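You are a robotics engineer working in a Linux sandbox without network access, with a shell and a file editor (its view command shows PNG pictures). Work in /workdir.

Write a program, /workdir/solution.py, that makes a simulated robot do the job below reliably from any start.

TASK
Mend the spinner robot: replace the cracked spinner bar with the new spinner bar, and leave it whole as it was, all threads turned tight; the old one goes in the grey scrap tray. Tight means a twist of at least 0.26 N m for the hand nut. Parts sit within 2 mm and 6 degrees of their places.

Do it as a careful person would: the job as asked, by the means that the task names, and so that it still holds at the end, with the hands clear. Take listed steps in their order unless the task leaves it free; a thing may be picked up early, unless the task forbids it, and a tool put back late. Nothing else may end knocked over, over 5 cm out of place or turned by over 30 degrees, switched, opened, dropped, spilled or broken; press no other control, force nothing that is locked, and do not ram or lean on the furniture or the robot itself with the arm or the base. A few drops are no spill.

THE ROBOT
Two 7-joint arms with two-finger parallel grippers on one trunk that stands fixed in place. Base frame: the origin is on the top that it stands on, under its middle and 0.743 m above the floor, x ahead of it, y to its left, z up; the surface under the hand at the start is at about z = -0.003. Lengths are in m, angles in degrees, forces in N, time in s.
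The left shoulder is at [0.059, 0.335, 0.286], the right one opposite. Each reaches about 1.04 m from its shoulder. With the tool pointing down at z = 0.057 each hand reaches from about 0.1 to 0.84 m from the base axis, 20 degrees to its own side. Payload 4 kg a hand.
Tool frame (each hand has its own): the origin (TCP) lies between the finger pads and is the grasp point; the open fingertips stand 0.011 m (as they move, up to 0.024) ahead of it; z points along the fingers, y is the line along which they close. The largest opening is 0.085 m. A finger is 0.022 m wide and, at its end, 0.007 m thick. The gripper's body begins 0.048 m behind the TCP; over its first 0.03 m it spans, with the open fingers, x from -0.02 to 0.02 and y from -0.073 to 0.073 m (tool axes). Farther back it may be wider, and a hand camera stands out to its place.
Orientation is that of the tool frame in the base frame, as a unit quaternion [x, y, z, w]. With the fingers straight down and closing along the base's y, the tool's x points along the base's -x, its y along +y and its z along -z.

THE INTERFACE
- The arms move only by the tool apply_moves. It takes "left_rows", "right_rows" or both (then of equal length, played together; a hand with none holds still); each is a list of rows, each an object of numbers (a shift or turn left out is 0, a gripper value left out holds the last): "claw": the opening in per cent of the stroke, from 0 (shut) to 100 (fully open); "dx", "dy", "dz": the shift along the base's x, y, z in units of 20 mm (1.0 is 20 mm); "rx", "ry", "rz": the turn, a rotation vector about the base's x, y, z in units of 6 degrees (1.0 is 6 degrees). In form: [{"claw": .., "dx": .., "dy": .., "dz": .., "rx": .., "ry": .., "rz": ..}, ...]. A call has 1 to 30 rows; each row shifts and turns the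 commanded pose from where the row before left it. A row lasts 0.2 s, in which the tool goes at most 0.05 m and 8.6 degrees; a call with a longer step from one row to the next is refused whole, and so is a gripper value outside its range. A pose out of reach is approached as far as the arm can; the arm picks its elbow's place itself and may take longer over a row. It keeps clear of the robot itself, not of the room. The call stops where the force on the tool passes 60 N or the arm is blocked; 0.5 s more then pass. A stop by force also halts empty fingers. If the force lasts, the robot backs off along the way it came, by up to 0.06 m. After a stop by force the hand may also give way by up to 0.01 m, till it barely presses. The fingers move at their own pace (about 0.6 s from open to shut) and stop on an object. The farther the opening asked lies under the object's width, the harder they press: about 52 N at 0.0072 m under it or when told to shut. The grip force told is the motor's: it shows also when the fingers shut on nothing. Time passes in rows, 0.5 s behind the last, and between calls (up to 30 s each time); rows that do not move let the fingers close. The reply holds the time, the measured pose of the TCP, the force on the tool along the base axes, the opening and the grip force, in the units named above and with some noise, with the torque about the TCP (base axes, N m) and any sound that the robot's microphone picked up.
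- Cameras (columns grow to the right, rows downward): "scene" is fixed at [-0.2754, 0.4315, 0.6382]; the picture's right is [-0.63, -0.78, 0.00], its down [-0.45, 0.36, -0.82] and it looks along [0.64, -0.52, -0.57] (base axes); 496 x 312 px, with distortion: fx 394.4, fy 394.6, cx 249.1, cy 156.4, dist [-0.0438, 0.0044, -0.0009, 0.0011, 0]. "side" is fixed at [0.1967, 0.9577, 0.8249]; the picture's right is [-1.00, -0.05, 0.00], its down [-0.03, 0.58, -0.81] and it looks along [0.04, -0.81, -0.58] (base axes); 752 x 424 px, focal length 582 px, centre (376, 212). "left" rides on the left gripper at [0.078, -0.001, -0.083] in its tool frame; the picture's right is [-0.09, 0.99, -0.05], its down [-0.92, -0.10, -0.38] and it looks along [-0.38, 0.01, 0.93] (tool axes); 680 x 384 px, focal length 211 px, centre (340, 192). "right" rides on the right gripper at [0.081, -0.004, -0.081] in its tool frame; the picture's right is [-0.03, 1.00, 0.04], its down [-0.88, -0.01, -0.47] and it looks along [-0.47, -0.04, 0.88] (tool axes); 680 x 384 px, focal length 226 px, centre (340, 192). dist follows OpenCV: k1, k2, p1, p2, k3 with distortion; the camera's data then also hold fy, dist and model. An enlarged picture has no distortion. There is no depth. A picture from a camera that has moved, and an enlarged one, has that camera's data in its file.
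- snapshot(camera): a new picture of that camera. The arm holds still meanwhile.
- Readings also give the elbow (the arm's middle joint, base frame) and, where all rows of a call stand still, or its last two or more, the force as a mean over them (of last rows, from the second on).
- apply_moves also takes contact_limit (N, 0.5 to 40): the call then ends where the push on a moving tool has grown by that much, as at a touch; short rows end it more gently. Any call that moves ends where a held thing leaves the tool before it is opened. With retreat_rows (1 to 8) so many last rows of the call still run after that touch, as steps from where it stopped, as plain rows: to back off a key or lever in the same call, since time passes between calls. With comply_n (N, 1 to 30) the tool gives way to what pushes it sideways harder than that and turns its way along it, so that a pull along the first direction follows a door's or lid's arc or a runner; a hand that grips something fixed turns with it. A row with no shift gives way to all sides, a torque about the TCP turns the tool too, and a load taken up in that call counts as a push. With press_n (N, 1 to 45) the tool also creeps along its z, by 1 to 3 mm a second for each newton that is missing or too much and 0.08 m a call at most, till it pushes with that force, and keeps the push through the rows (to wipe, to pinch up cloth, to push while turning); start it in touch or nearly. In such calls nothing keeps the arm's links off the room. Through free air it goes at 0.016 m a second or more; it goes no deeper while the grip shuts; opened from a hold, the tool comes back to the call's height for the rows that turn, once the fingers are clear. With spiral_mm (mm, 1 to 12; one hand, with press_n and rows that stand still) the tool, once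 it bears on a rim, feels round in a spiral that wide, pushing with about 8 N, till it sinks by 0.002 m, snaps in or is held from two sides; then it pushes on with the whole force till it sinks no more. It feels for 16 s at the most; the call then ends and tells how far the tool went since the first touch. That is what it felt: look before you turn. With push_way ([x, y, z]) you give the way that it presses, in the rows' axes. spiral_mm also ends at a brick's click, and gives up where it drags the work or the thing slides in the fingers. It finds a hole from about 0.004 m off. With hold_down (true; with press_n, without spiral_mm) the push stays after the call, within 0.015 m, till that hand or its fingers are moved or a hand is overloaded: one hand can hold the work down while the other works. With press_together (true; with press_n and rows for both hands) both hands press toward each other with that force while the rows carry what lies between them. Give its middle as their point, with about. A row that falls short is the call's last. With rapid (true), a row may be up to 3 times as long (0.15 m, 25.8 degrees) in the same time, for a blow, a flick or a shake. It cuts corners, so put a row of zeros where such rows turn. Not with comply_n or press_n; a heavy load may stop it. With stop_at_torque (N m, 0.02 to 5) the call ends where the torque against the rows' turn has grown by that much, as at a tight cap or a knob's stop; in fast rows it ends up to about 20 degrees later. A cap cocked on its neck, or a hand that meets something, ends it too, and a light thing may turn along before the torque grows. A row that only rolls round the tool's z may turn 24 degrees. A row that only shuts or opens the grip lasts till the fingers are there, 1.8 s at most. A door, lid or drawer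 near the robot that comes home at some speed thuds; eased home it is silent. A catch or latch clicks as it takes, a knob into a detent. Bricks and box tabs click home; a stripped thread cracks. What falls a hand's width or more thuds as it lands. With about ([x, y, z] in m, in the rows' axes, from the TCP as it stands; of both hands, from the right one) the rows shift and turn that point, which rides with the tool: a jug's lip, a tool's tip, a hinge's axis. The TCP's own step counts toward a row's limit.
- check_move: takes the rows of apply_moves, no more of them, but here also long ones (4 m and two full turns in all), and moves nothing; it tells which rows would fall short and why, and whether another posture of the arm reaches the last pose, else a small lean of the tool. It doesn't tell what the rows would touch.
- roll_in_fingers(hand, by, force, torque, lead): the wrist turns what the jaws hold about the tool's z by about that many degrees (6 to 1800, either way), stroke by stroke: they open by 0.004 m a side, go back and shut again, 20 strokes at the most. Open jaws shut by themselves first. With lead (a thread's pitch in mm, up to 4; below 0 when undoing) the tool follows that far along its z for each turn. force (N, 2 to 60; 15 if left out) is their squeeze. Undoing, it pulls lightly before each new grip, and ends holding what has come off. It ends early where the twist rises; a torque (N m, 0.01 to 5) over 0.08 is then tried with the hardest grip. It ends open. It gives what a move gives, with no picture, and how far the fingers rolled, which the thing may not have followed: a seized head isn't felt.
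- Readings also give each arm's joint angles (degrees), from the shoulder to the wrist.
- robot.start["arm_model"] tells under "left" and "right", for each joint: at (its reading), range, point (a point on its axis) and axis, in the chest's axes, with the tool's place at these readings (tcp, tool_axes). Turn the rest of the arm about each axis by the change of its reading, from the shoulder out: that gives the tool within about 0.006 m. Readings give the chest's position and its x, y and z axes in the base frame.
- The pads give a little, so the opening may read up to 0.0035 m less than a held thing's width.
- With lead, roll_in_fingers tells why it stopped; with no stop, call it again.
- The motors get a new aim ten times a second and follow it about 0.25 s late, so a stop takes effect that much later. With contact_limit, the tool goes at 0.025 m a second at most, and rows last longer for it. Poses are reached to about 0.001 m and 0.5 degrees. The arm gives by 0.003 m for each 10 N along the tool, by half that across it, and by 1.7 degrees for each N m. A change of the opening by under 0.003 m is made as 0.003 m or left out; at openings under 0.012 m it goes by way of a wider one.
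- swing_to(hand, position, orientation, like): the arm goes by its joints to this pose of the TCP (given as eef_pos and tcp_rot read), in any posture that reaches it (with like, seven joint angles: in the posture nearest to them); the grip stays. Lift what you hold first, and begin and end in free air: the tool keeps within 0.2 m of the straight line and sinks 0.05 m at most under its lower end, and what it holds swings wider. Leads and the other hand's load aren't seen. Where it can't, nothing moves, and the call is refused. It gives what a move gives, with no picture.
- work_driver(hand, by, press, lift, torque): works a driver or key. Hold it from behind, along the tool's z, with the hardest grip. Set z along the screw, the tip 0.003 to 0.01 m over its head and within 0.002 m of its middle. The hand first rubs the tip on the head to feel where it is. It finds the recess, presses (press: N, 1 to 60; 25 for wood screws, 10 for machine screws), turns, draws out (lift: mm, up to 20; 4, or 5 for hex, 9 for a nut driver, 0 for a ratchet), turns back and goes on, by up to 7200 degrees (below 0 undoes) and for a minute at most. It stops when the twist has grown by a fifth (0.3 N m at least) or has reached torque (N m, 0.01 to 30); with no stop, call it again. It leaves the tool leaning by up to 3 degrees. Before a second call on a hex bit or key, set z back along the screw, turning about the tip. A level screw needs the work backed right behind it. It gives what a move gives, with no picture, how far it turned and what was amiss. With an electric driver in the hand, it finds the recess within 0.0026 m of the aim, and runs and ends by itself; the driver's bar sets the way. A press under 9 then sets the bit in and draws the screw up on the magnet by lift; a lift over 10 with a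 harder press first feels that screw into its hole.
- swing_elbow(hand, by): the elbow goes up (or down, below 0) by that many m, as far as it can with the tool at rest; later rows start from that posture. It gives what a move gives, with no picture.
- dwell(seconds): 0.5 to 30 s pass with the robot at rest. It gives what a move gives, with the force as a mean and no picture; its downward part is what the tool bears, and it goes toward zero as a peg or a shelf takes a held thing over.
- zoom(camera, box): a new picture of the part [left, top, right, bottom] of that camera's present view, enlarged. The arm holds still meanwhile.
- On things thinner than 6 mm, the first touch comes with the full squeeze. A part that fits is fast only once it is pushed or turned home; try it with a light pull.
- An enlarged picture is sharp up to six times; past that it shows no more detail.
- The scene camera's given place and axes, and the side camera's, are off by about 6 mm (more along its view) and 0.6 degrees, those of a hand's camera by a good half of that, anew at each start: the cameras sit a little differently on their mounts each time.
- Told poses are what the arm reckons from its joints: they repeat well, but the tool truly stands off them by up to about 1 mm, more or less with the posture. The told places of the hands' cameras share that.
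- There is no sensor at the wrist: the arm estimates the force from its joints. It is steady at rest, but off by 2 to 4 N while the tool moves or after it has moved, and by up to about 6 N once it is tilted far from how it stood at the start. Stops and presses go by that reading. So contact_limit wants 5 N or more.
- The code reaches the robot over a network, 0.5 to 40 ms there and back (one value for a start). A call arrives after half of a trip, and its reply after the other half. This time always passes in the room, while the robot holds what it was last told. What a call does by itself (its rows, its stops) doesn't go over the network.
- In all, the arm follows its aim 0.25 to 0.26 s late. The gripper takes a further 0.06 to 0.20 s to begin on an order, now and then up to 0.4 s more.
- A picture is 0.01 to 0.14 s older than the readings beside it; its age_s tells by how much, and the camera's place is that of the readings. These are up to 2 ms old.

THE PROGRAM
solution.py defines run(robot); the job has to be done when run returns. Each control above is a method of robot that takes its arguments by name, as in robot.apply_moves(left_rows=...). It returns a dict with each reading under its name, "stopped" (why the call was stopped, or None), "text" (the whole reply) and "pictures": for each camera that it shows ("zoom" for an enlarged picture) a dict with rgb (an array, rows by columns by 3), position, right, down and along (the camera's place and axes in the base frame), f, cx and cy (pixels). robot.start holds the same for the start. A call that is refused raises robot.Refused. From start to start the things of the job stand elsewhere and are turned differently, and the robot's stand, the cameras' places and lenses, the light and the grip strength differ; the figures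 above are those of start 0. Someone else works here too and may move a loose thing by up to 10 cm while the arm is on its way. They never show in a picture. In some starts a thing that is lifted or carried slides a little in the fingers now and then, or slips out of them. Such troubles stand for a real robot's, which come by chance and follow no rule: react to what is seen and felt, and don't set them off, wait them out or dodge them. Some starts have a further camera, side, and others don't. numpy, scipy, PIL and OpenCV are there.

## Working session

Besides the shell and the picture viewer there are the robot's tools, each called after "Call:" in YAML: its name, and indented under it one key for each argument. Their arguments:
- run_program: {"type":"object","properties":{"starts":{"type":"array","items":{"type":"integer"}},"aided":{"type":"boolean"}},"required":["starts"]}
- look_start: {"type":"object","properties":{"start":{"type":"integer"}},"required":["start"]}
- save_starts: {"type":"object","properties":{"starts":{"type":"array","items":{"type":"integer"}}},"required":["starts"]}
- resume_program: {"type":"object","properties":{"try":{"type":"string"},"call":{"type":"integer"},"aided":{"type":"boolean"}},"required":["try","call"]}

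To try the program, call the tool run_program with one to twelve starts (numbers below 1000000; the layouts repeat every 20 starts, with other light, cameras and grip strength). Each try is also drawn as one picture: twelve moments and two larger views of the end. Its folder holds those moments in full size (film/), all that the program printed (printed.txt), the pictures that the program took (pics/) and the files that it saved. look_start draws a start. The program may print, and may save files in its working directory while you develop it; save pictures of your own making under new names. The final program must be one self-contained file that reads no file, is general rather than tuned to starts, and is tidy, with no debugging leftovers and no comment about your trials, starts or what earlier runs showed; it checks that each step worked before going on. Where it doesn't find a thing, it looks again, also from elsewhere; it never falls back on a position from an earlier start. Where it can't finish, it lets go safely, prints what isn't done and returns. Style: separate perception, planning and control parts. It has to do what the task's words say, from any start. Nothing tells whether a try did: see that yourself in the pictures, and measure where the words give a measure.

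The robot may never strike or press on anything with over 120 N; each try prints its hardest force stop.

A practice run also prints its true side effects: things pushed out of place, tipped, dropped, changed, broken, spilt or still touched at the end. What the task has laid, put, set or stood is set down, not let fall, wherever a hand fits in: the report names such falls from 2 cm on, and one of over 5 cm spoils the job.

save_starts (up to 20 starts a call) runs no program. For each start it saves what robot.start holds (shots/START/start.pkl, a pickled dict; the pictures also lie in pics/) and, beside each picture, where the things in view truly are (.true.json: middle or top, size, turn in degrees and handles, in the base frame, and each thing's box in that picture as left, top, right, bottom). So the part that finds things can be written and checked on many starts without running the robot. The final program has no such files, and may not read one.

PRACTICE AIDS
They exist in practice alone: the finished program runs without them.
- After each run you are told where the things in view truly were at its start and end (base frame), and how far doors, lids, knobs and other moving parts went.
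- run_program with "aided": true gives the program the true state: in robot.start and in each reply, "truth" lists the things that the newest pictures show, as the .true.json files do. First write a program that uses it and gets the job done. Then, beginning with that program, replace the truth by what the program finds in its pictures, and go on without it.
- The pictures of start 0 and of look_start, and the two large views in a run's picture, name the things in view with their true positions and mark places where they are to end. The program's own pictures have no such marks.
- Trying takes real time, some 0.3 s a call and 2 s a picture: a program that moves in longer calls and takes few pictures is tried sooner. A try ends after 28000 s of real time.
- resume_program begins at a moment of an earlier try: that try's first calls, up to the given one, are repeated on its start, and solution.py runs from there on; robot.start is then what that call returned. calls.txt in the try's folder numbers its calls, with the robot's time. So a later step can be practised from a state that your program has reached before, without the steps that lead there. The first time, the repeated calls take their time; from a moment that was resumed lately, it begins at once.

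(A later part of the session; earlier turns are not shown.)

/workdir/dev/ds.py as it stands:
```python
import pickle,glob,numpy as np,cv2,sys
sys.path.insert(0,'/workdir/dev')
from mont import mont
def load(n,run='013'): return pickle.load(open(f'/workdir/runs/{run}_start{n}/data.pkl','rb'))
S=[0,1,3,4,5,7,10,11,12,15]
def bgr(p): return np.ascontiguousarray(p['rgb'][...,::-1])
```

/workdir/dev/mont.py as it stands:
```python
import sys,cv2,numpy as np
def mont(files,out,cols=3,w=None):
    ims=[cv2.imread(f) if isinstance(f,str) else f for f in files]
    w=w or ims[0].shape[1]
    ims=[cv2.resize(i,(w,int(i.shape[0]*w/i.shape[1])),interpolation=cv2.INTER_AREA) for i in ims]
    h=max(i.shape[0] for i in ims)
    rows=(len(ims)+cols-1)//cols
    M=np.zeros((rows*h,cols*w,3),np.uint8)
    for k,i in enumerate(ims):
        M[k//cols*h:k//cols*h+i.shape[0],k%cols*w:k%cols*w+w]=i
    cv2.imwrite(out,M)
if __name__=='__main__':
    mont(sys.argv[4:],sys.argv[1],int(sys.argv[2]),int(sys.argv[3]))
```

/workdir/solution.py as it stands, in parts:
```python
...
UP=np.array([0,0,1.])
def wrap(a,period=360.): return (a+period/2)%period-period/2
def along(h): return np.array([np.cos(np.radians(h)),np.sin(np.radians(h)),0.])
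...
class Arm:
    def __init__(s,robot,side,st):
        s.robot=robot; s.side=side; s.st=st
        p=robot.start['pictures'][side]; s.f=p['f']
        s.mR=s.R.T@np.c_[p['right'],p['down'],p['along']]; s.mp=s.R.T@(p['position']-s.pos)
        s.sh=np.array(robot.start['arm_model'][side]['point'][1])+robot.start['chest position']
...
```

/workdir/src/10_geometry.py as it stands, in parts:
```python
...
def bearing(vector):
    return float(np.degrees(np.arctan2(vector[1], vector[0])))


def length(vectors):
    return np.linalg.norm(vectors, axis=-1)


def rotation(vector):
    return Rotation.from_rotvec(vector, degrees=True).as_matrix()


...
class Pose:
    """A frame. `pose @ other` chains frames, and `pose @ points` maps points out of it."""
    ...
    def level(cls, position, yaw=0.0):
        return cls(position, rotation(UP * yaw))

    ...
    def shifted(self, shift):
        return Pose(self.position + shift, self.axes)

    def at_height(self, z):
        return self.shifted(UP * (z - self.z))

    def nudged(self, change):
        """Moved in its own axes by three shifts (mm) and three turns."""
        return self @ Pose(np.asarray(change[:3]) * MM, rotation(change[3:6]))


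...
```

View /workdir/dev/a.png

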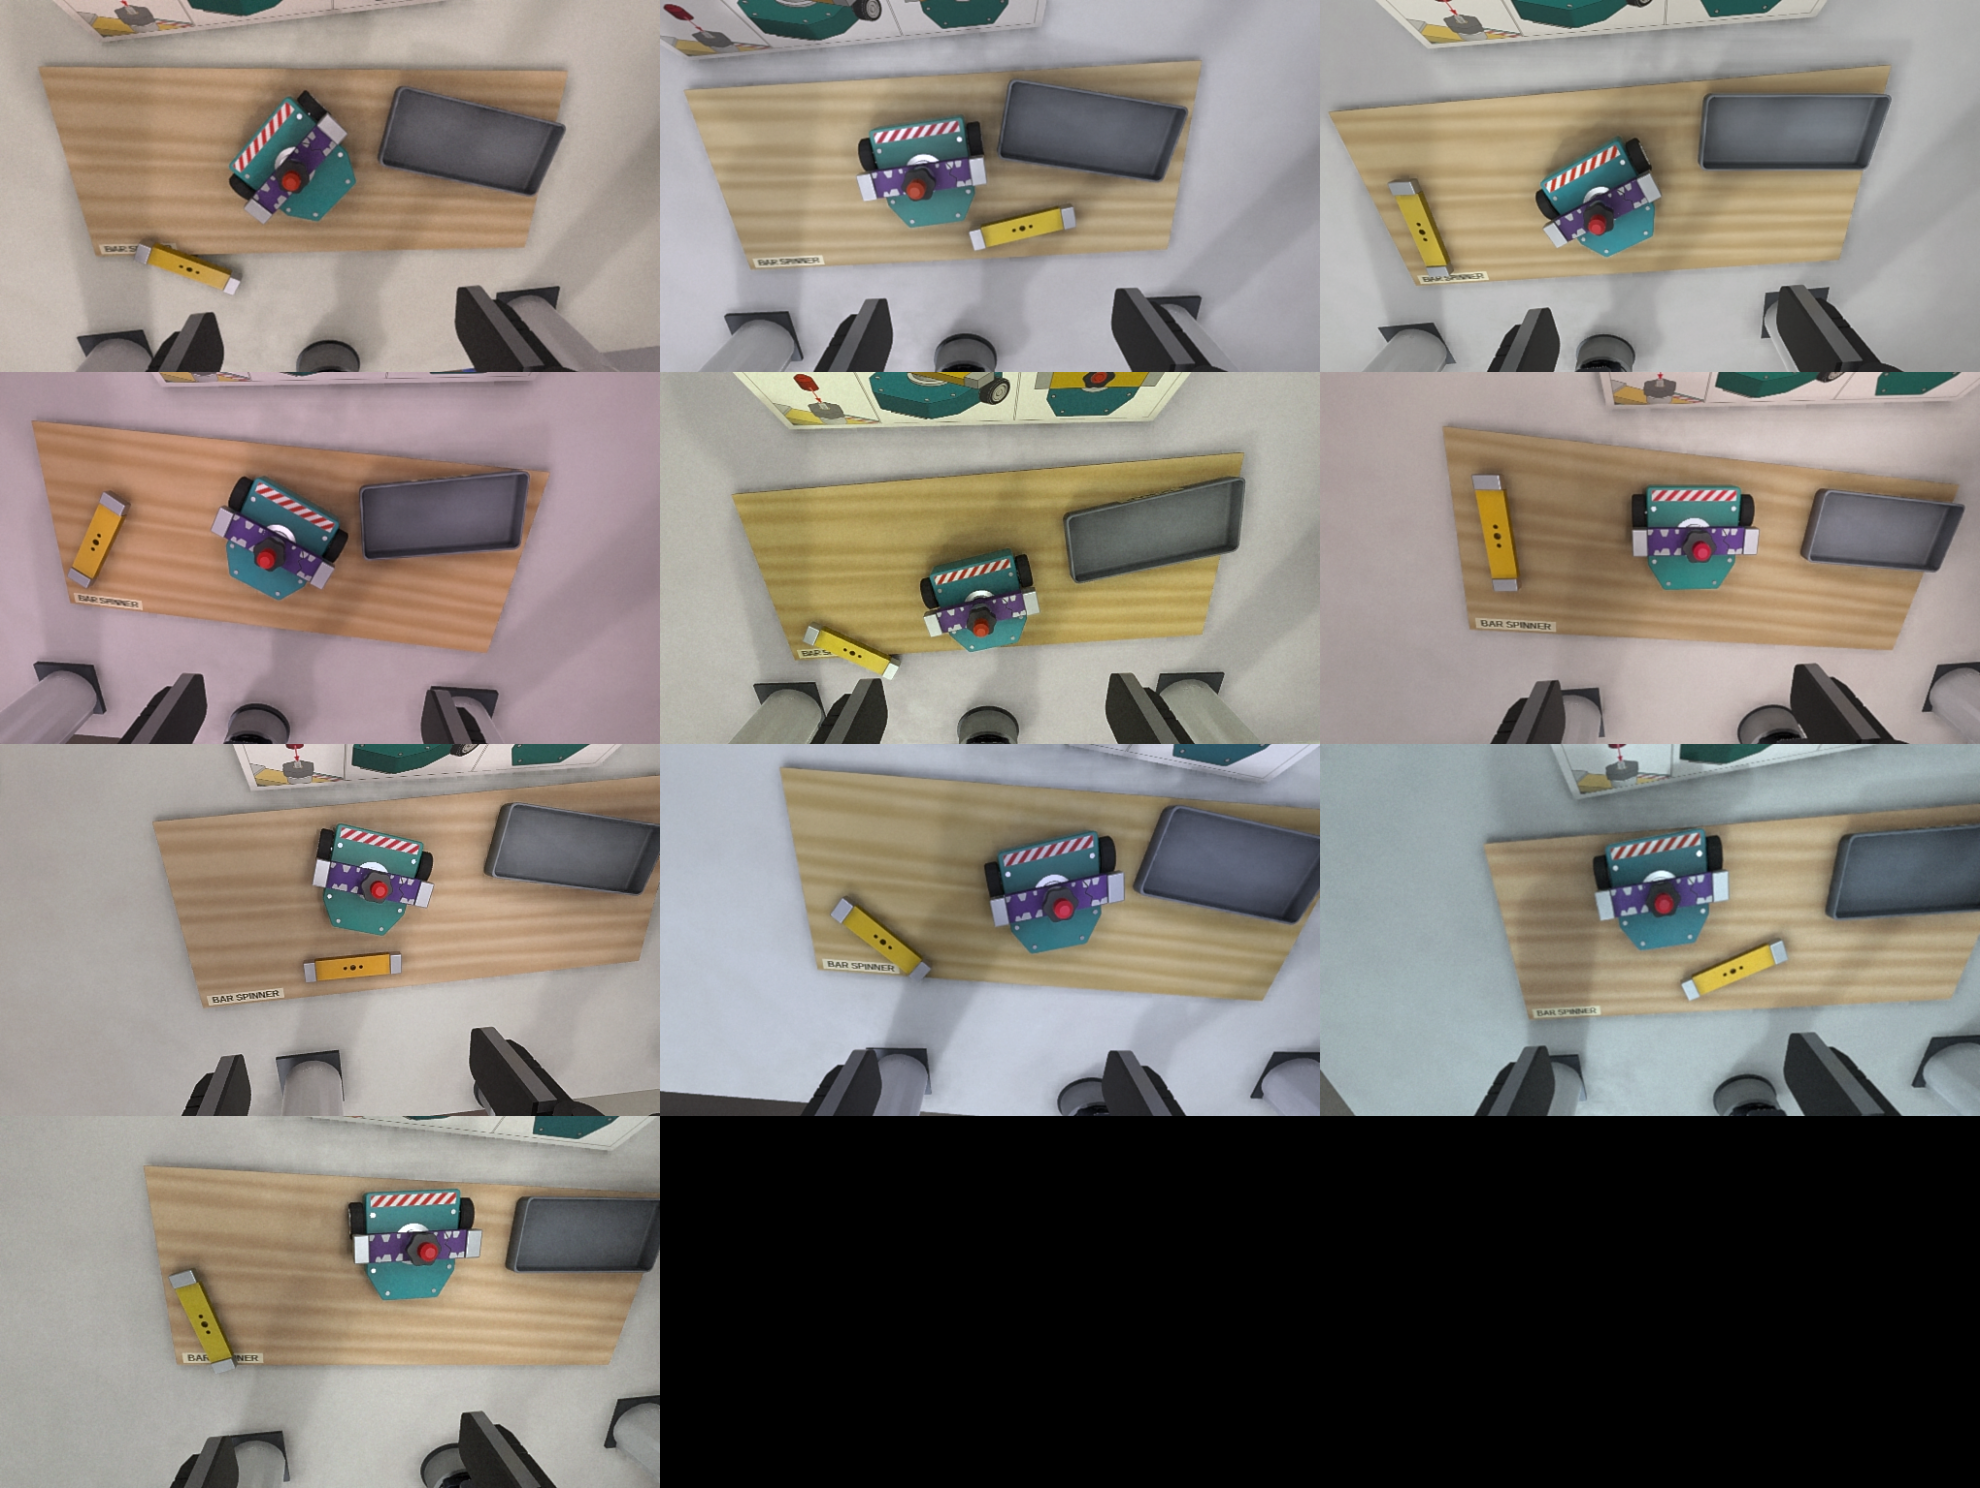

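```bash
cd /workdir && cat > src/20_models.py <<'E'

# ======================================================================================
# Models: the nominal build of the spinner robot, scaled to the size that is measured
# ======================================================================================

# The chassis frame lies on the deck under the shaft: x along the bar, y toward the wheels.
DECK_SCREWS = MM * np.array([(side * x, y, 0) for x, y in ((45.5, 33.0), (45.5, -28.7), (28.5, -57.1))
                             for side in (1, -1)])
DECK_HEIGHT = 40.0 * MM
SHAFT_TOP = 58.5 * MM
THREAD_PITCH = 1.25 * MM


@dataclass(frozen=True)
class Colour:
    """A range of hue, saturation and brightness (1 is the picture's bright level)."""
    hue: float = 0.0
    spread: float = 180.0
    saturation: tuple = (0.0, 1.0)
    brightness: tuple = (0.0, np.inf)

    def mask(self, rgb):
        hue, saturation, brightness = cv2.split(cv2.cvtColor(rgb, cv2.COLOR_RGB2HSV))
        return ((abs(wrap(hue - self.hue)) <= self.spread)
                & (saturation >= self.saturation[0]) & (saturation <= self.saturation[1])
                & (brightness > self.brightness[0]) & (brightness <= self.brightness[1]))


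TEAL = Colour(178, 38, (0.25, 1.0))
PURPLE = Colour(270, 30, (0.33, 1.0))
RED = Colour(0, 22, (0.55, 1.0))
YELLOW = Colour(46, 20, (0.5, 1.0))
GREY = Colour(saturation=(0.0, 0.28), brightness=(0.3, np.inf))
BLACK = Colour(brightness=(0.0, 0.5))


def circle(radius, z, count=48):
    return along(np.arange(count) * 360 / count) * np.reshape(radius, (-1, 1)) + UP * z


def star(z, count=96):
    phase = np.radians(6 * np.arange(count) * 360 / count)
    return circle(17.0 + 1.3 * np.cos(phase) + 0.15 * np.cos(2 * phase), z, count)


def rectangle(x_from, x_to, half_width, z, spacing=2.5):
    corners = np.array([(x_from, -half_width, z), (x_to, -half_width, z),
                        (x_to, half_width, z), (x_from, half_width, z)])
    return np.concatenate([np.linspace(a, b, round(length(b - a) / spacing), endpoint=False)
                           for a, b in zip(corners, np.roll(corners, -1, axis=0))])


def edges_of(outline, outer_slope, inner_slope):
    """Edge samples round an outline given in mm: point, tangent and the two faces' normals.

    A slope is the elevation of a face's normal: 0 for a side, 90 for a top, -90 for an underside.
    """
    steps = np.roll(outline, -1, axis=0) - outline
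    tangents = steps / length(steps)[:, None]
    outward = np.cross(tangents, UP)
    normals = [outward * np.cos(slope) + UP * np.sin(slope)
               for slope in np.radians([outer_slope, inner_slope])]
    return np.stack([(outline + steps / 2) * MM, tangents, *normals], axis=1)


def foot(outline):
    return edges_of(outline, 0, -90)


def rim(outline):
    return edges_of(outline, 0, 90)


def marking(outline):
    return edges_of(outline, 90, 90)


@dataclass(eq=False)
class Part:
    """A thing to be found by its edges. Its frame lies in the middle of its underside."""
    name: str
    edges: np.ndarray
    colour: Colour
    coloured: np.ndarray        # points on its top that show the colour
    symmetry: float             # the least turn that leaves it the same; 0 if it is round
    height: float
    width: float = 0.0          # between the fingers, along its y
    seat: float = 0.0           # its height over the deck when it is fitted
    pose: Pose = None           # where it was last known to be

    @property
    def radius(self):
        return float(length(self.edges[:, 0, :2]).max())


def spinner_parts(scale):
    """The cap, the nut, the collar, the cracked bar and the new bar."""
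    def part(name, edges, colour, coloured, symmetry, *measures):
        edges = np.concatenate(edges)
        edges[:, 0] *= scale
        return Part(name, edges, colour, coloured * MM * scale, symmetry,
                    *(measure * MM * scale for measure in measures))

    cap = [foot(circle(8.6, 0)), edges_of(circle(8.6, 13.0), 0, 40), edges_of(circle(5.0, 17.3), 40, 90)]
    nut = [foot(star(3.0)), rim(star(14.3)), marking(circle(5.8, 14.5)), marking(circle(4.3, 14.5))]
    collar = [foot(circle(14.4, 0)), rim(circle(14.4, 11.6)), marking(circle(4.3, 11.6))]
    blade = np.concatenate([foot(rectangle(-55, 55, 14.5, 0)), rim(rectangle(-55, 55, 14.5, 11.0))])
    bar = [blade[abs(blade[:, 0, 0]) < 52], marking(circle(4.3, 11.0, 24))]
    for side in (1, -1):
        bar += [marking(circle(2.7, 11.0, 16) + (side * 11.3, 0, 0)),
                rim(rectangle(*sorted((side * 55.0, side * 71.5)), 15.4, 15.0))]
    paint = rectangle(-48, 48, 7, 11.0, 7.0)
    return (part("cap", cap, RED, circle(4, 17.3, 12), 0, 17.3, 17.2, 50.3),
            part("nut", nut, BLACK, circle(11, 14.5, 12), 60, 14.5, 32.0, 33.7),
            part("collar", collar, GREY, circle(10, 11.6, 12), 0, 11.6, 28.0, 22.1),
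            part("cracked bar", bar, PURPLE, paint, 180, 11.0, 30.5, 11.1),
            part("new bar", bar, YELLOW, paint, 180, 11.0, 30.5, 11.1))

E
cat > src/30_perception.py <<'E'

# ======================================================================================
# Perception
# ======================================================================================

# A camera's error: three shifts (mm), three turns, and its focal length's error in per cent.
NO_CAMERA_ERROR = np.zeros(7)
CAMERA_ERROR_SPREAD = np.array([3.0, 3.0, 4.0, 0.35, 0.35, 0.35, 3.0])


class Camera:
    """A pinhole camera with x to the picture's right, y down and z along the view."""

    def __init__(self, pose, focal, centre):
        self.pose, self.focal, self.centre = pose, focal, centre

    def corrected(self, error):
        return Camera(self.pose.nudged(error), self.focal * (1 + error[6] / 100), self.centre)

    def project(self, points):
        seen = self.pose.inverse @ points
        return self.centre + self.focal * seen[..., :2] / np.maximum(seen[..., 2:], MM)

    def on_plane(self, pixels, z):
        slopes = (pixels - self.centre) / self.focal
        rays = slopes @ self.pose.axes[:, :2].T + self.pose.axes[:, 2]
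        return self.pose.position + rays * (z - self.pose.z) / np.minimum(rays[..., 2:], -1e-3)


class Picture:
    def __init__(self, data, camera_error):
        axes = Rotation.from_matrix(np.c_[data["right"], data["down"], data["along"]]).as_matrix()
        centre = np.array([data["cx"], data["cy"]]) - 0.5
        self.told_camera = Camera(Pose(data["position"], axes), data["f"], centre)
        self.camera = self.told_camera.corrected(camera_error)
        rgb = cv2.GaussianBlur(np.asarray(data["rgb"], np.float32), (0, 0), 0.8)
        self.rgb = rgb / np.float32(max(np.percentile(rgb.max(axis=2), 85), 1))

    def shows(self, pixels):
        return np.all((pixels > 2) & (pixels < np.array(self.rgb.shape[1::-1]) - 3), axis=-1)

    def sample(self, pixels):
        return cv2.remap(self.rgb, pixels.astype(np.float32), None, cv2.INTER_LINEAR,
                         borderMode=cv2.BORDER_REPLICATE)

    def visible_edges(self, part, pose):
        """The part's edge samples that face the camera and fall within the picture."""
        eye = pose.inverse @ self.camera.pose.position
        facing = np.einsum("efk,ek->ef", part.edges[:, 2:], eye - part.edges[:, 0]).max(axis=1) > 0
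        return part.edges[facing & self.shows(self.camera.project(pose @ part.edges[:, 0]))]


class TopView:
    """A picture laid onto a level square round a point; rows run along x, columns along y."""

    def __init__(self, picture, centre, half_size, cell):
        self.cell, self.middle = cell, int(np.ceil(half_size / cell))
        steps = np.arange(-self.middle, self.middle + 1) * cell
        self.points = centre + np.stack(np.meshgrid(steps, steps, 0.0, indexing="ij"), axis=-1)[:, :, 0]
        pixels = picture.camera.project(self.points)
        self.rgb, self.valid = picture.sample(pixels), picture.shows(pixels)

    @cached_property
    def edge_field(self):
        """Complex numbers: the size (up to 1) tells how clear an edge is, the phase twice its normal's angle."""
        across_x, across_y = np.gradient(cv2.GaussianBlur(self.rgb, (0, 0), 1.0), axis=(0, 1))
        field = ((across_x + 1j * across_y) ** 2).sum(axis=2)
        return self.valid * field / (abs(field) + 0.04 * np.sqrt(abs(field)) + 1e-9)

    def depth_inside(self, mask):
        return ndimage.distance_transform_edt(mask) * self.cell

    def regions(self, mask, least_area):
        labels, _ = ndimage.label(mask & self.valid)
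        areas = np.bincount(labels.ravel())[1:] * self.cell ** 2
        return [labels == index + 1 for index in np.argsort(-areas) if areas[index] >= least_area]


# ---- The chassis, by the screws in its deck -------------------------------------------

def spot_chassis(picture, deck_z):
    """Roughly where a purple bar lies over a teal deck, or None."""
    view = TopView(picture, picture.camera.pose.at_height(deck_z).position, 0.6, 2 * MM)
    purple, teal = (ndimage.uniform_filter((colour.mask(view.rgb) & view.valid).astype(float), 45)
                    for colour in (PURPLE, TEAL))
    score = ndimage.gaussian_filter(np.minimum(purple, 0.3) * teal, 8)
    return view.points.reshape(-1, 3)[score.argmax()] if score.max() > 0.02 else None


def screw_heads(picture, deck_z):
    """The pixels of the small round islands in teal."""
    labels, _ = ndimage.label(~TEAL.mask(picture.rgb))
    heads = []
    for index, box in enumerate(ndimage.find_objects(labels), 1):
        pixels = (np.argwhere(labels[box] == index) + [side.start for side in box])[:, ::-1]
        if 12 <= len(pixels) <= 2000 and picture.shows(pixels).all():
            spread = np.linalg.eigvalsh(np.cov(picture.camera.on_plane(pixels, deck_z)[:, :2].T))
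            narrow, wide = 4 * np.sqrt(abs(spread))
            if 3.5 * MM < narrow and wide < min(7.5 * MM, 1.35 * narrow):
                heads.append(pixels.mean(axis=0))
    return np.reshape(heads, (-1, 2))


def match_screws(picture, guess, scale, size_tolerance):
    """Pair screw heads with the deck's pattern: (chassis pose, pixels, screw numbers), or None."""
    pixels = screw_heads(picture, guess.z)
    points = picture.camera.on_plane(pixels, guess.z)
    near = length(points - guess.position) < 0.2
    pixels, seen, pattern = pixels[near], points[near] @ (1, 1j, 0), DECK_SCREWS @ (1, 1j, 0) * scale
    best, best_rank = None, -np.inf
    for (a, b), (i, j) in product(combinations(seen, 2), permutations(pattern, 2)):
        turn = (b - a) / (j - i)
        if abs(abs(turn) - 1) > size_tolerance:
            continue
        misses = abs(seen[:, None] - (a + (pattern - i) * turn))
        hits = misses.min(axis=1) < 1.2 * MM
        numbers = misses.argmin(axis=1)[hits]
        turn = np.vdot(pattern[numbers] - pattern[numbers].mean(), seen[hits])
        origin = np.mean(seen[hits] - pattern[numbers] * turn / abs(turn))
        pose = Pose.level((origin.real, origin.imag, guess.z), np.angle(turn, deg=True))
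        rank = hits.sum() - length(pose.position - guess.position) - abs(wrap(pose.yaw - guess.yaw)) / 360
        if rank > best_rank:
            best, best_rank = (pose, pixels[hits], numbers), rank
    return best


def calibrate(sightings, guess):
    """Fit the camera's error and the chassis' pose and scale to screws seen from several sides.

    A sighting is (camera as told, pixels, screw numbers). Also gives the misfit in pixels.
    """
    def unpack(values):
        return values[:7], guess.nudged([*values[7:10], 0, 0, values[10]]), 1 + values[11] / 100

    def misses(values):
        error, pose, scale = unpack(values)
        return np.concatenate([camera.corrected(error).project(pose @ (DECK_SCREWS[numbers] * scale)) - pixels
                               for camera, pixels, numbers in sightings]).ravel()

    values = least_squares(lambda values: np.r_[misses(values) / 0.4, values[:7] / CAMERA_ERROR_SPREAD],
                           np.zeros(12), loss="soft_l1", f_scale=2.0).x
    return *unpack(values), float(np.median(abs(misses(values))))


# ---- Parts, by their edges ------------------------------------------------------------

def search(picture, part, guess, reach, turn_reach, count=1):
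    """The likeliest poses of a part within a level distance and a turn of the guess."""
    cell = max(0.35 * MM, part.radius / 90, reach / 130)
    centre = guess @ (UP * part.height)
    view = TopView(picture, centre, reach + part.radius + 2 * part.height, cell)
    coloured = (part.colour.mask(view.rgb) & view.valid).astype(np.float32)
    span = int(reach / cell)

    def flattened(points):
        return (picture.camera.on_plane(picture.camera.project(points), centre[2]) - centre)[:, :2]

    def mean_over(image, points, weights):
        corners = np.round(flattened(points) / cell).astype(int) + view.middle - span
        corners = np.clip(corners, 0, 2 * (view.middle - span))
        return sum(weight * image[row:row + 2 * span + 1, column:column + 2 * span + 1]
                   for (row, column), weight in zip(corners, weights)).real / len(points)

    turn_reach = min(turn_reach, part.symmetry / 2)
    turn_steps = int(np.ceil(np.radians(turn_reach) * part.radius / (3 * cell)))
    poses = [Pose(guess.position, rotation(UP * turn) @ guess.axes)
             for turn in np.linspace(-turn_reach, turn_reach, 2 * turn_steps + 1)]
    scores = []
    for pose in poses:
        edges = picture.visible_edges(part, pose)
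        if len(edges) < 20:
            return []
        tangents = flattened(pose @ (edges[:, 0] + MM * edges[:, 1])) - flattened(pose @ edges[:, 0])
        phases = -np.exp(-2j * np.arctan2(tangents[:, 1], tangents[:, 0]))
        scores.append(mean_over(view.edge_field, pose @ edges[:, 0], phases)
                      * (0.5 + mean_over(coloured, pose @ part.coloured, np.ones(len(part.coloured)))))
    best, best_turn = np.max(scores, axis=0), np.argmax(scores, axis=0)
    peaks = np.argwhere((best == ndimage.maximum_filter(best, 15)) & (best > 0.1))
    peaks = sorted(map(tuple, peaks), key=lambda peak: -best[peak])[:count]
    return [poses[best_turn[peak]].shifted(np.array([peak[0] - span, peak[1] - span, 0]) * cell) for peak in peaks]


def match_edges(picture, part, pose, reach):
    """Look across each visible edge for a step in colour.

    Gives the edge points, the pixels of the steps, the edges' normals scaled from pixels
    to metres at the part, and whether each step is a clear one.
    """
    edges = picture.visible_edges(part, pose)
    pixels = picture.camera.project(pose @ edges[:, 0])
    tangents = picture.camera.project(pose @ (edges[:, 0] + MM * edges[:, 1])) - pixels
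    normals = tangents[:, ::-1] * (1, -1) / length(tangents)[:, None]
    pixel_size = (picture.camera.pose.inverse @ pose.position)[2] / picture.camera.focal
    half = max(3, int(np.ceil(reach / pixel_size)))
    offsets = np.arange(-4 * half - 4, 4 * half + 5) / 4
    profiles = picture.sample(pixels[:, None] + offsets[:, None] * normals[:, None])
    steps, offsets = length(profiles[:, 8:] - profiles[:, :-8]), offsets[4:-4]
    peaks = steps * (steps == ndimage.maximum_filter1d(steps, 9, axis=1, mode="constant", cval=np.inf))
    chosen = np.argmax(peaks / (peaks + 0.1) * np.exp(-(offsets / half) ** 2), axis=1)
    clear = peaks[np.arange(len(edges)), chosen] > 0.035
    return edges[:, 0], pixels + offsets[chosen, None] * normals, normals * pixel_size, clear


def fit(pictures, part, guess, freedom, reaches=(2 * MM, 1.2 * MM, 0.8 * MM)):
    """Refine a pose on the edges in some pictures: (pose, the share of its edges that is borne out).

    `freedom` tells how far the guess may be off in the part's own axes, as in Pose.nudged.
    """
    def misses(change, matches):
        pose = guess.nudged(change * freedom)
        return np.concatenate([((picture.camera.project(pose @ points) - pixels) * normals).sum(axis=1)[clear]
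                               for picture, (points, pixels, normals, clear) in zip(pictures, matches)])

    change = np.zeros(6)
    for reach in reaches:
        pose = guess.nudged(change * freedom)
        if any(len(picture.visible_edges(part, pose)) < 20 for picture in pictures):
            return guess, 0.0
        matches = [match_edges(picture, part, pose, reach) for picture in pictures]

        def cost(change):
            scaled = misses(change, matches) / (reach / 4)
            return np.r_[np.sign(scaled) * np.sqrt(np.log1p(scaled ** 2)) / 3, change]

        change = least_squares(cost, change).x
    borne_out = np.sum(abs(misses(change, matches)) < reaches[-1] / 2)
    return guess.nudged(change * freedom), borne_out / sum(len(match[0]) for match in matches)

E
cat > dev/build.sh <<'E'
#!/bin/bash
# usage: build.sh [extra files appended]
cd /workdir; cat src/[0-9]*.py "$@" > solution.py; cat src/[0-9]*.py > dev/sol.py; python3 -m pyflakes solution.py 2>/dev/null; python3 -c "import ast;ast.parse(open('solution.py').read())"
E
chmod +x dev/build.sh; dev/build.sh
cat > dev/vz.py <<'E'
import sys; sys.path.insert(0,'/workdir/dev')
from ds import *
from sol import *
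import json
np.set_printoptions(precision=2,suppress=True,linewidth=200)
def raw(run,k):
    j=json.load(open(f'/workdir/runs/{run}/pics/{k:03d}_zoom.json')); j['rgb']=cv2.imread(f'/workdir/runs/{run}/pics/{k:03d}_zoom.png')[...,::-1]; return j
def overlay(pic,part,pose,crop=True,W=660,reach=0.8*MM):
    im=np.clip(pic.rgb[...,::-1]**0.7*200,0,255).astype(np.uint8)
    pts,px,nm,clear=match_edges(pic,part,pose,reach); u=pic.camera.project(pose@pts)
    c=(u.max(0)+u.min(0))/2; h=(u.max(0)-u.min(0)).max()*0.62; k=W/2/h
    M=np.array([[k,0,W/2-k*c[0]],[0,k,W/2-k*c[1]]]); im=cv2.warpAffine(im,M,(W,W),flags=cv2.INTER_CUBIC)
    for a,b,cl in zip(u,px,clear):
        cv2.circle(im,tuple(np.round((M@[*a,1])*16).astype(int)),24,(0,255,0),-1,cv2.LINE_AA,4)
        if cl: cv2.circle(im,tuple(np.round((M@[*b,1])*16).astype(int)),14,(255,0,255),-1,cv2.LINE_AA,4)
    return im
def ps(p): return f'{p.position*1000} yaw {p.yaw:.1f} tilt {p.tilt:.1f}'
E
cat > dev/t6.py <<'E'
from vz import *
g=Pose.level((0.355,0.021,0.043),-90); sg=[]
for k in (127,172,178,184,191,159,174,125):
    p=Picture(raw('007_start2',k),NO_CAMERA_ERROR); m=match_screws(p,g,1,0.12); print(k,ps(m[0]),m[2])
    if len(m[2])>3: sg.append((p.told_camera,m[1],m[2]))
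err,ch,s,mis=calibrate(sg,m[0] if 0 else Pose.level((0.355,0.021,0.043),-75)); print(err,ps(ch),s,mis)
E
python3 dev/t6.py
```

```text
127 [356.2   23.96  43.  ] yaw -72.5 tilt 0.0 [4 3 2 1 0]
172 [356.03  24.17  43.  ] yaw -72.4 tilt 0.0 [4 3 2 1 0]
178 [352.32  22.84  43.  ] yaw -72.3 tilt 0.0 [2 4 0 5 3 1]
184 [353.51  19.36  43.  ] yaw -72.2 tilt 0.0 [0 1 2 3 5]
191 [353.03  19.44  43.  ] yaw -72.3 tilt 0.0 [0 1 2 3 4 5]
159 [352.75  22.7   43.  ] yaw -72.0 tilt 0.0 [4 5]
174 [355.74  24.58  43.  ] yaw -72.4 tilt 0.0 [2 0]
125 [355.97  24.18  43.  ] yaw -72.5 tilt 0.0 [2 1 0]
[-2.46 -2.37  1.79  0.27  0.01  0.19  0.05] [354.65  21.63  37.61] yaw -72.5 tilt 0.0 1.0009044187541516 0.20257082379974634
```

```bash
cd /workdir && cat > src/35_perception2.py <<'E'

# ---- The board and the tray -----------------------------------------------------------

def wood_mask(view):
    """The cells that are warmer in colour than the bench round the board."""
    red, green, blue = cv2.split(view.rgb)
    warmth = np.clip((0.7 * red + 0.3 * green - blue) / (view.rgb.max(axis=2) + 0.05), 0, 0.5)
    levels = np.uint8(warmth * 500)
    lit = view.valid & (view.rgb.max(axis=2) > 0.4)
    limit, _ = cv2.threshold(levels[lit], 0, 1, cv2.THRESH_OTSU)
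    return lit & (levels > limit) & (green > blue)


def enclosing_rectangle(points):
    """(pose with x along the longer side, length, width) of the least rectangle round level points."""
    corners = cv2.boxPoints(cv2.minAreaRect(np.float32(points[:, :2] / MM))) * MM
    short, long = sorted((corners[1] - corners[0], corners[2] - corners[1]), key=length)
    return Pose.level((*corners.mean(axis=0), points[0, 2]), bearing(long)), length(long), length(short)


def bare_wood(picture, centre):
    """Points on the board round `centre` that have room for a small part."""
    view = TopView(picture, centre, 0.35, 2 * MM)
    roomy = view.depth_inside(ndimage.binary_closing(wood_mask(view))) > 0.033
    return view.points[::6, ::6][roomy[::6, ::6]]


def find_tray(picture, centre):
    """The most rectangular dull, dark patch of the tray's size round a point on the board, or None."""
    view = TopView(picture, centre + UP * TRAY_HEIGHT, 0.5, 2 * MM)
    dull = ~wood_mask(view) & Colour(saturation=(0.0, 0.4)).mask(view.rgb) & view.valid
    brightness, best, best_fill = view.rgb.max(axis=2), None, 0.88
    for level in np.arange(0.35, 0.9, 0.05):
        dark = ndimage.binary_fill_holes(ndimage.binary_closing(dull & (brightness < level)))
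        core = view.depth_inside(dark) > 0.014
        for region in view.regions(view.depth_inside(~core) <= 0.014, 0.01):
            pose, long, wide = enclosing_rectangle(view.points[region])
            fill = region.sum() * view.cell ** 2 / ((long + view.cell) * (wide + view.cell))
            if 0.16 < long < 0.26 and 0.07 < wide < 0.12 and fill > best_fill:
                best, best_fill = scrap_tray(pose.at_height(centre[2]), long, wide), fill
    return best

E
cat >> src/20_models.py <<'E'

def scrap_tray(pose, long, wide):
    half_length, half_width, top = long / 2 / MM, wide / 2 / MM, TRAY_HEIGHT / MM
    return Part("scrap tray", rim(rectangle(-half_length, half_length, half_width, top)),
                Colour(saturation=(0.0, 0.3)), rectangle(-half_length + 9, half_length - 9, half_width - 9, top, 15),
                180, TRAY_HEIGHT, pose=pose)

E
sed -i 's/^THREAD_PITCH = 1.25 \* MM/THREAD_PITCH = 1.25 * MM\nTRAY_HEIGHT = 26.5 * MM\nTRAY_FLOOR = 4.0 * MM/' src/20_models.py; dev/build.sh
cat > dev/t7.py <<'E'
from vz import *
import time
ims=[]
for n in S:
    D=load(n); p=Picture(D['over'],NO_CAMERA_ERROR); T={t['name']:t for t in D['over']['truth'] or []}
    t0=time.time(); c=spot_chassis(p,0.05); t1=time.time(); b=c*[1,1,0]+[0,0,0.004]
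    tr=find_tray(p,b); t2=time.time(); free=bare_wood(p,b); bar=spinner_parts(1)[4]
    cand=search(p,bar,Pose.level(b),0.36,90,3); t3=time.time()
    g=lambda k:(T[k]['centre'],T[k]['yaw'],T[k]['size'][:2]) if k in T else None
    print(n,c*1000,g('hand nut'),'|',tr and (ps(tr.pose),tr.edges[:,0].max(0)*2000),g('scrap tray'),np.diff([t0,t1,t2,t3]))
    print('     ',[ps(x) for x in cand],g('new spinner bar'))
    im=bgr(D['over'])
    for u in p.camera.project(free): cv2.circle(im,tuple(u.round().astype(int)),1,(0,255,0),-1)
    if tr:
        for u in p.camera.project(tr.pose@tr.edges[:,0]): im[tuple(u[::-1].round().astype(int))]=(0,0,255)
    for u in p.camera.project(cand[0]@bar.edges[:,0]): im[tuple(u[::-1].round().astype(int))]=(255,0,0)
    ims.append(im)
mont(ims,'dev/a.png',3,660)
E
python3 dev/t7.py
```

```text
0 [356.3   5.7  50. ] ([0.361, 0.006, 0.086], -48.0, [0.037, 0.032]) | ('[ 362.37 -203.94    4.  ] yaw 72.3 tilt 0.0', array([216.31,  96.64,  53.  ])) ([0.362, -0.211, 0.018], 73.0, [0.215, 0.095]) [0.13 0.51 1.37]
      ['[223.38 180.16   4.  ] yaw 57.9 tilt 0.0', '[ 566.76 -138.3     4.  ] yaw -90.0 tilt 0.0', '[580.61  44.47   4.  ] yaw 77.1 tilt 0.0'] ([0.223, 0.175, 0.011], -124.0, [0.143, 0.031])
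1 [341.7  26.3  50. ] None | ('[ 387.74 -169.51    4.  ] yaw 78.7 tilt 0.0', array([208.28,  91.78,  53.  ])) None [0.1  0.54 1.32]
      ['[261.39 -92.78   4.  ] yaw -77.1 tilt 0.0', '[543.85 -20.78   4.  ] yaw 90.0 tilt 0.0', '[552.16 137.07   4.  ] yaw 70.7 tilt 0.0'] None
3 [310.3 -55.1  50. ] ([0.313, -0.053, 0.09], -69.0, [0.037, 0.032]) | ('[ 372.41 -280.7     4.  ] yaw 83.3 tilt 0.0', array([206.23,  84.82,  53.  ])) ([0.368, -0.281, 0.022], -96.0, [0.203, 0.084]) [0.07 0.52 1.54]
      ['[296.45 207.98   4.  ] yaw 0.0 tilt 0.0', '[ 529.07 -237.87    4.  ] yaw -83.6 tilt 0.0', '[542.92 -52.33   4.  ] yaw 83.6 tilt 0.0'] ([0.291, 0.209, 0.016], -3.0, [0.145, 0.031])
4 [344.2 -49.6  50. ] ([0.353, -0.049, 0.083], -117.0, [0.038, 0.033]) | ('[ 384.74 -241.74    4.  ] yaw -82.5 tilt 0.0', array([184.81,  90.44,  53.  ])) ([0.387, -0.245, 0.013], 97.0, [0.189, 0.091]) [0.06 0.45 1.53]
      ['[335.89 196.86   4.  ] yaw -32.1 tilt 0.0', '[582.35 -82.83   4.  ] yaw 77.1 tilt 0.0', '[ 571.28 -262.83    4.  ] yaw -90.0 tilt 0.0'] ([0.337, 0.209, 0.008], 145.0, [0.148, 0.032])Traceback (most recent call last):
  File "/workdir/dev/t7.py", line 6, in <module>
    t0=time.time(); c=spot_chassis(p,0.05); t1=time.time(); b=c*[1,1,0]+[0,0,0.004]
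                                                              ~^~~~~~~~
TypeError: can't multiply sequence by non-int of type 'NoneType'
```

View /workdir/dev/a.png

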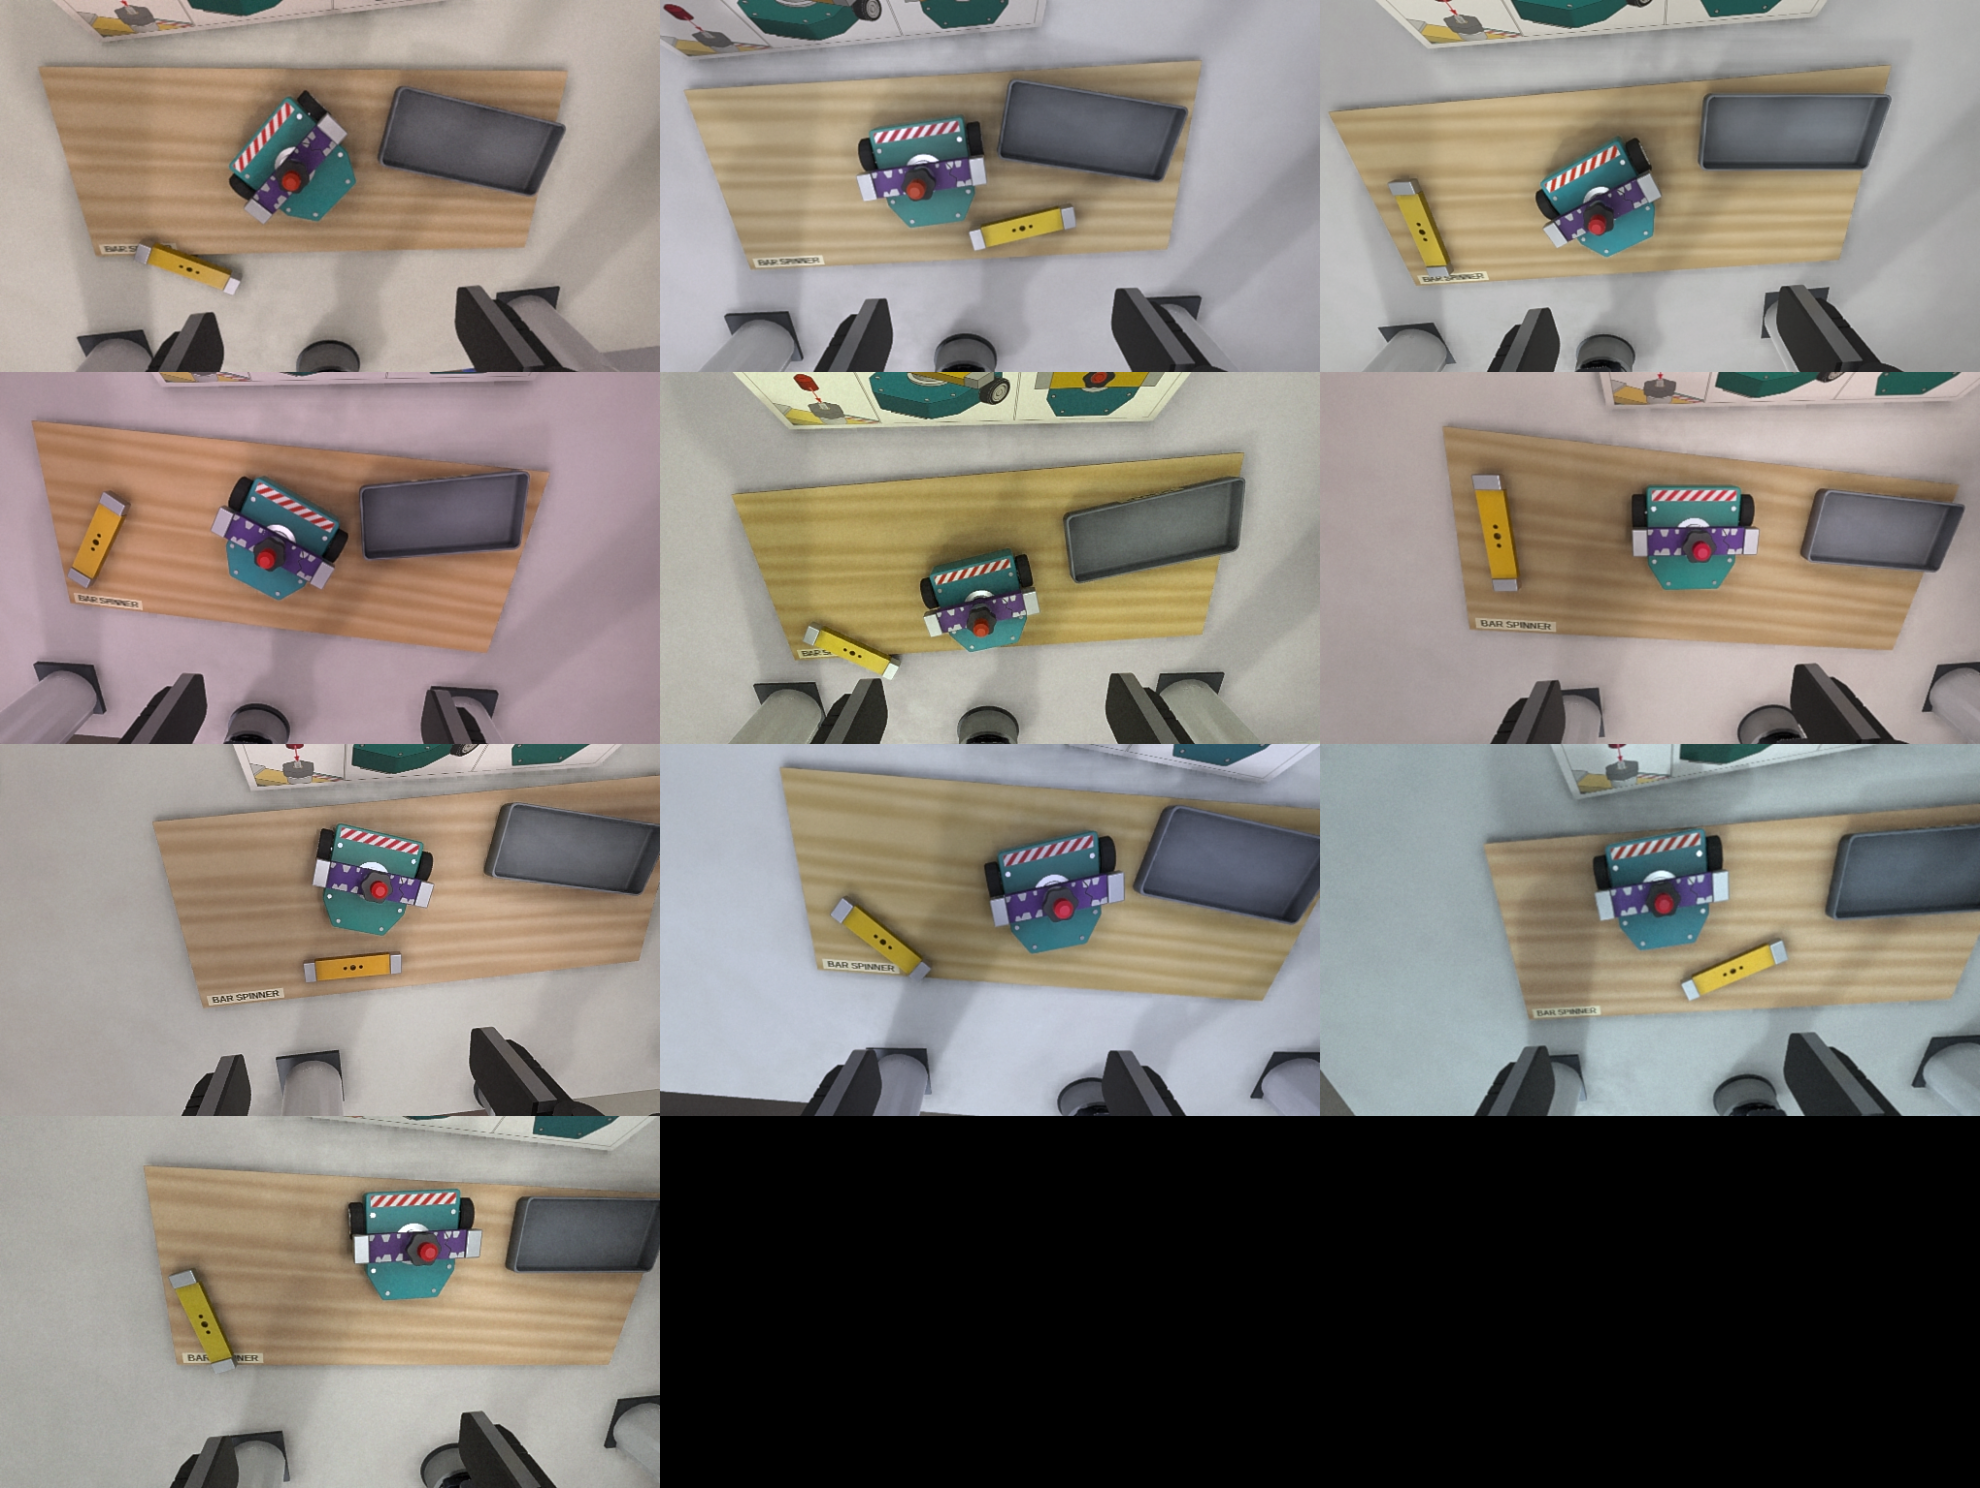

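```bash
cd /workdir && cat > dev/t8.py <<'E'
from vz import *
def hsv(c): return cv2.cvtColor(np.float32(c).reshape(1,1,3),cv2.COLOR_RGB2HSV).ravel()
def go(tag,p,T):
    def col(name,off):
        if name not in T: return '             '
        t=T[name]; u=p.camera.project(Pose.level(t['centre'],t['yaw'])@np.array(off))
        if not p.shows(u): return '             '
        u=u.round().astype(int)
        return '%3d %.2f %.2f'%tuple(hsv(np.median(p.rgb[u[1]-1:u[1]+2,u[0]-1:u[0]+2].reshape(-1,3),0)))
    print(tag,'| teal',col('cracked spinner bar',[0,-.045,-.018]),'| pur',col('cracked spinner bar',[-.035,0,0.003]),'| red',col('cracked spinner bar',[0,0,.048]),'| yel',col('new spinner bar',[.03,0,.003]),'| tray',col('scrap tray',[0,0,0]),'| wood',col('spinner work board',[.25,-.1,0]),'| tab',col('spinner work board',[.1,-.16,0]))
for n in S:
    if n==1: continue
    D=load(n); go(f'{n:2d}',Picture(D['over'],NO_CAMERA_ERROR),{t['name']:t for t in D['over']['truth']})
for n in range(20):
    st=pickle.load(open(f'shots/{n}/start.pkl','rb'))
    for c in ('right',):
        go(f'{n:2d}',Picture(st['pictures'][c],NO_CAMERA_ERROR),{t['name']:t for t in json.load(open(f'shots/{n}/pics/000_{c}.true.json'))['things']})
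E
python3 dev/t8.py
```

```text
 0 | teal 176 0.51 0.55 | pur 265 0.42 0.46 | red   7 0.72 0.76 | yel  48 0.48 0.99 | tray 178 0.08 0.51 | wood  41 0.30 0.85 | tab  88 0.07 0.91
 3 | teal 183 0.53 0.74 | pur 278 0.34 0.53 | red   1 0.58 0.96 | yel  47 0.71 0.99 | tray  57 0.01 0.61 | wood  38 0.38 1.07 | tab  37 0.11 1.02
 4 | teal 178 0.46 0.67 | pur 264 0.42 0.64 | red   0 0.74 0.98 | yel  44 0.69 1.05 | tray 175 0.06 0.59 | wood  38 0.44 0.96 | tab  69 0.08 0.98
 5 | teal 174 0.27 0.60 | pur 288 0.32 0.54 | red  12 0.70 0.96 | yel  46 0.70 1.10 | tray  30 0.07 0.59 | wood  36 0.49 0.98 | tab  16 0.12 1.07
 7 | teal 176 0.51 0.67 | pur 270 0.42 0.56 | red 351 0.70 0.85 | yel  45 0.77 0.95 | tray 241 0.04 0.69 | wood  36 0.36 0.88 | tab  33 0.08 1.08
10 | teal 176 0.46 0.69 | pur 267 0.45 0.62 | red   6 0.69 1.15 | yel  42 0.78 1.15 | tray 177 0.05 0.62 | wood  39 0.36 0.99 | tab  60 0.09 1.12
11 | teal 165 0.53 0.61 | pur 267 0.42 0.46 | red 353 0.69 0.96 | yel  50 0.82 0.88 | tray 149 0.09 0.52 | wood  48 0.43 0.88 | tab  83 0.14 1.06
12 | teal 191 0.49 0.72 | pur 266 0.47 0.64 | red 355 0.71 1.02 | yel  40 0.75 1.35 | tray 231 0.09 0.56 | wood  28 0.42 1.10 | tab  14 0.07 0.94
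15 | teal 179 0.44 0.68 | pur 282 0.34 0.55 | red 358 0.72 0.94 | yel  45 0.73 0.90 | tray 287 0.02 0.49 | wood  27 0.39 1.00 | tab  19 0.14 1.13
 0 | teal               | pur               | red               | yel               | tray 120 0.05 0.60 | wood               | tab              Traceback (most recent call last):
  File "/workdir/dev/t8.py", line 17, in <module>
    go(f'{n:2d}',Picture(st['pictures'][c],NO_CAMERA_ERROR),{t['name']:t for t in json.load(open(f'shots/{n}/pics/000_{c}.true.json'))['things']})
                                                                                            ~~~~^^^^^^^^^^^^^^^^^^^^^^^^^^^^^^^^^^^^^
FileNotFoundError: [Errno 2] No such file or directory: 'shots/1/pics/000_right.true.json'
```

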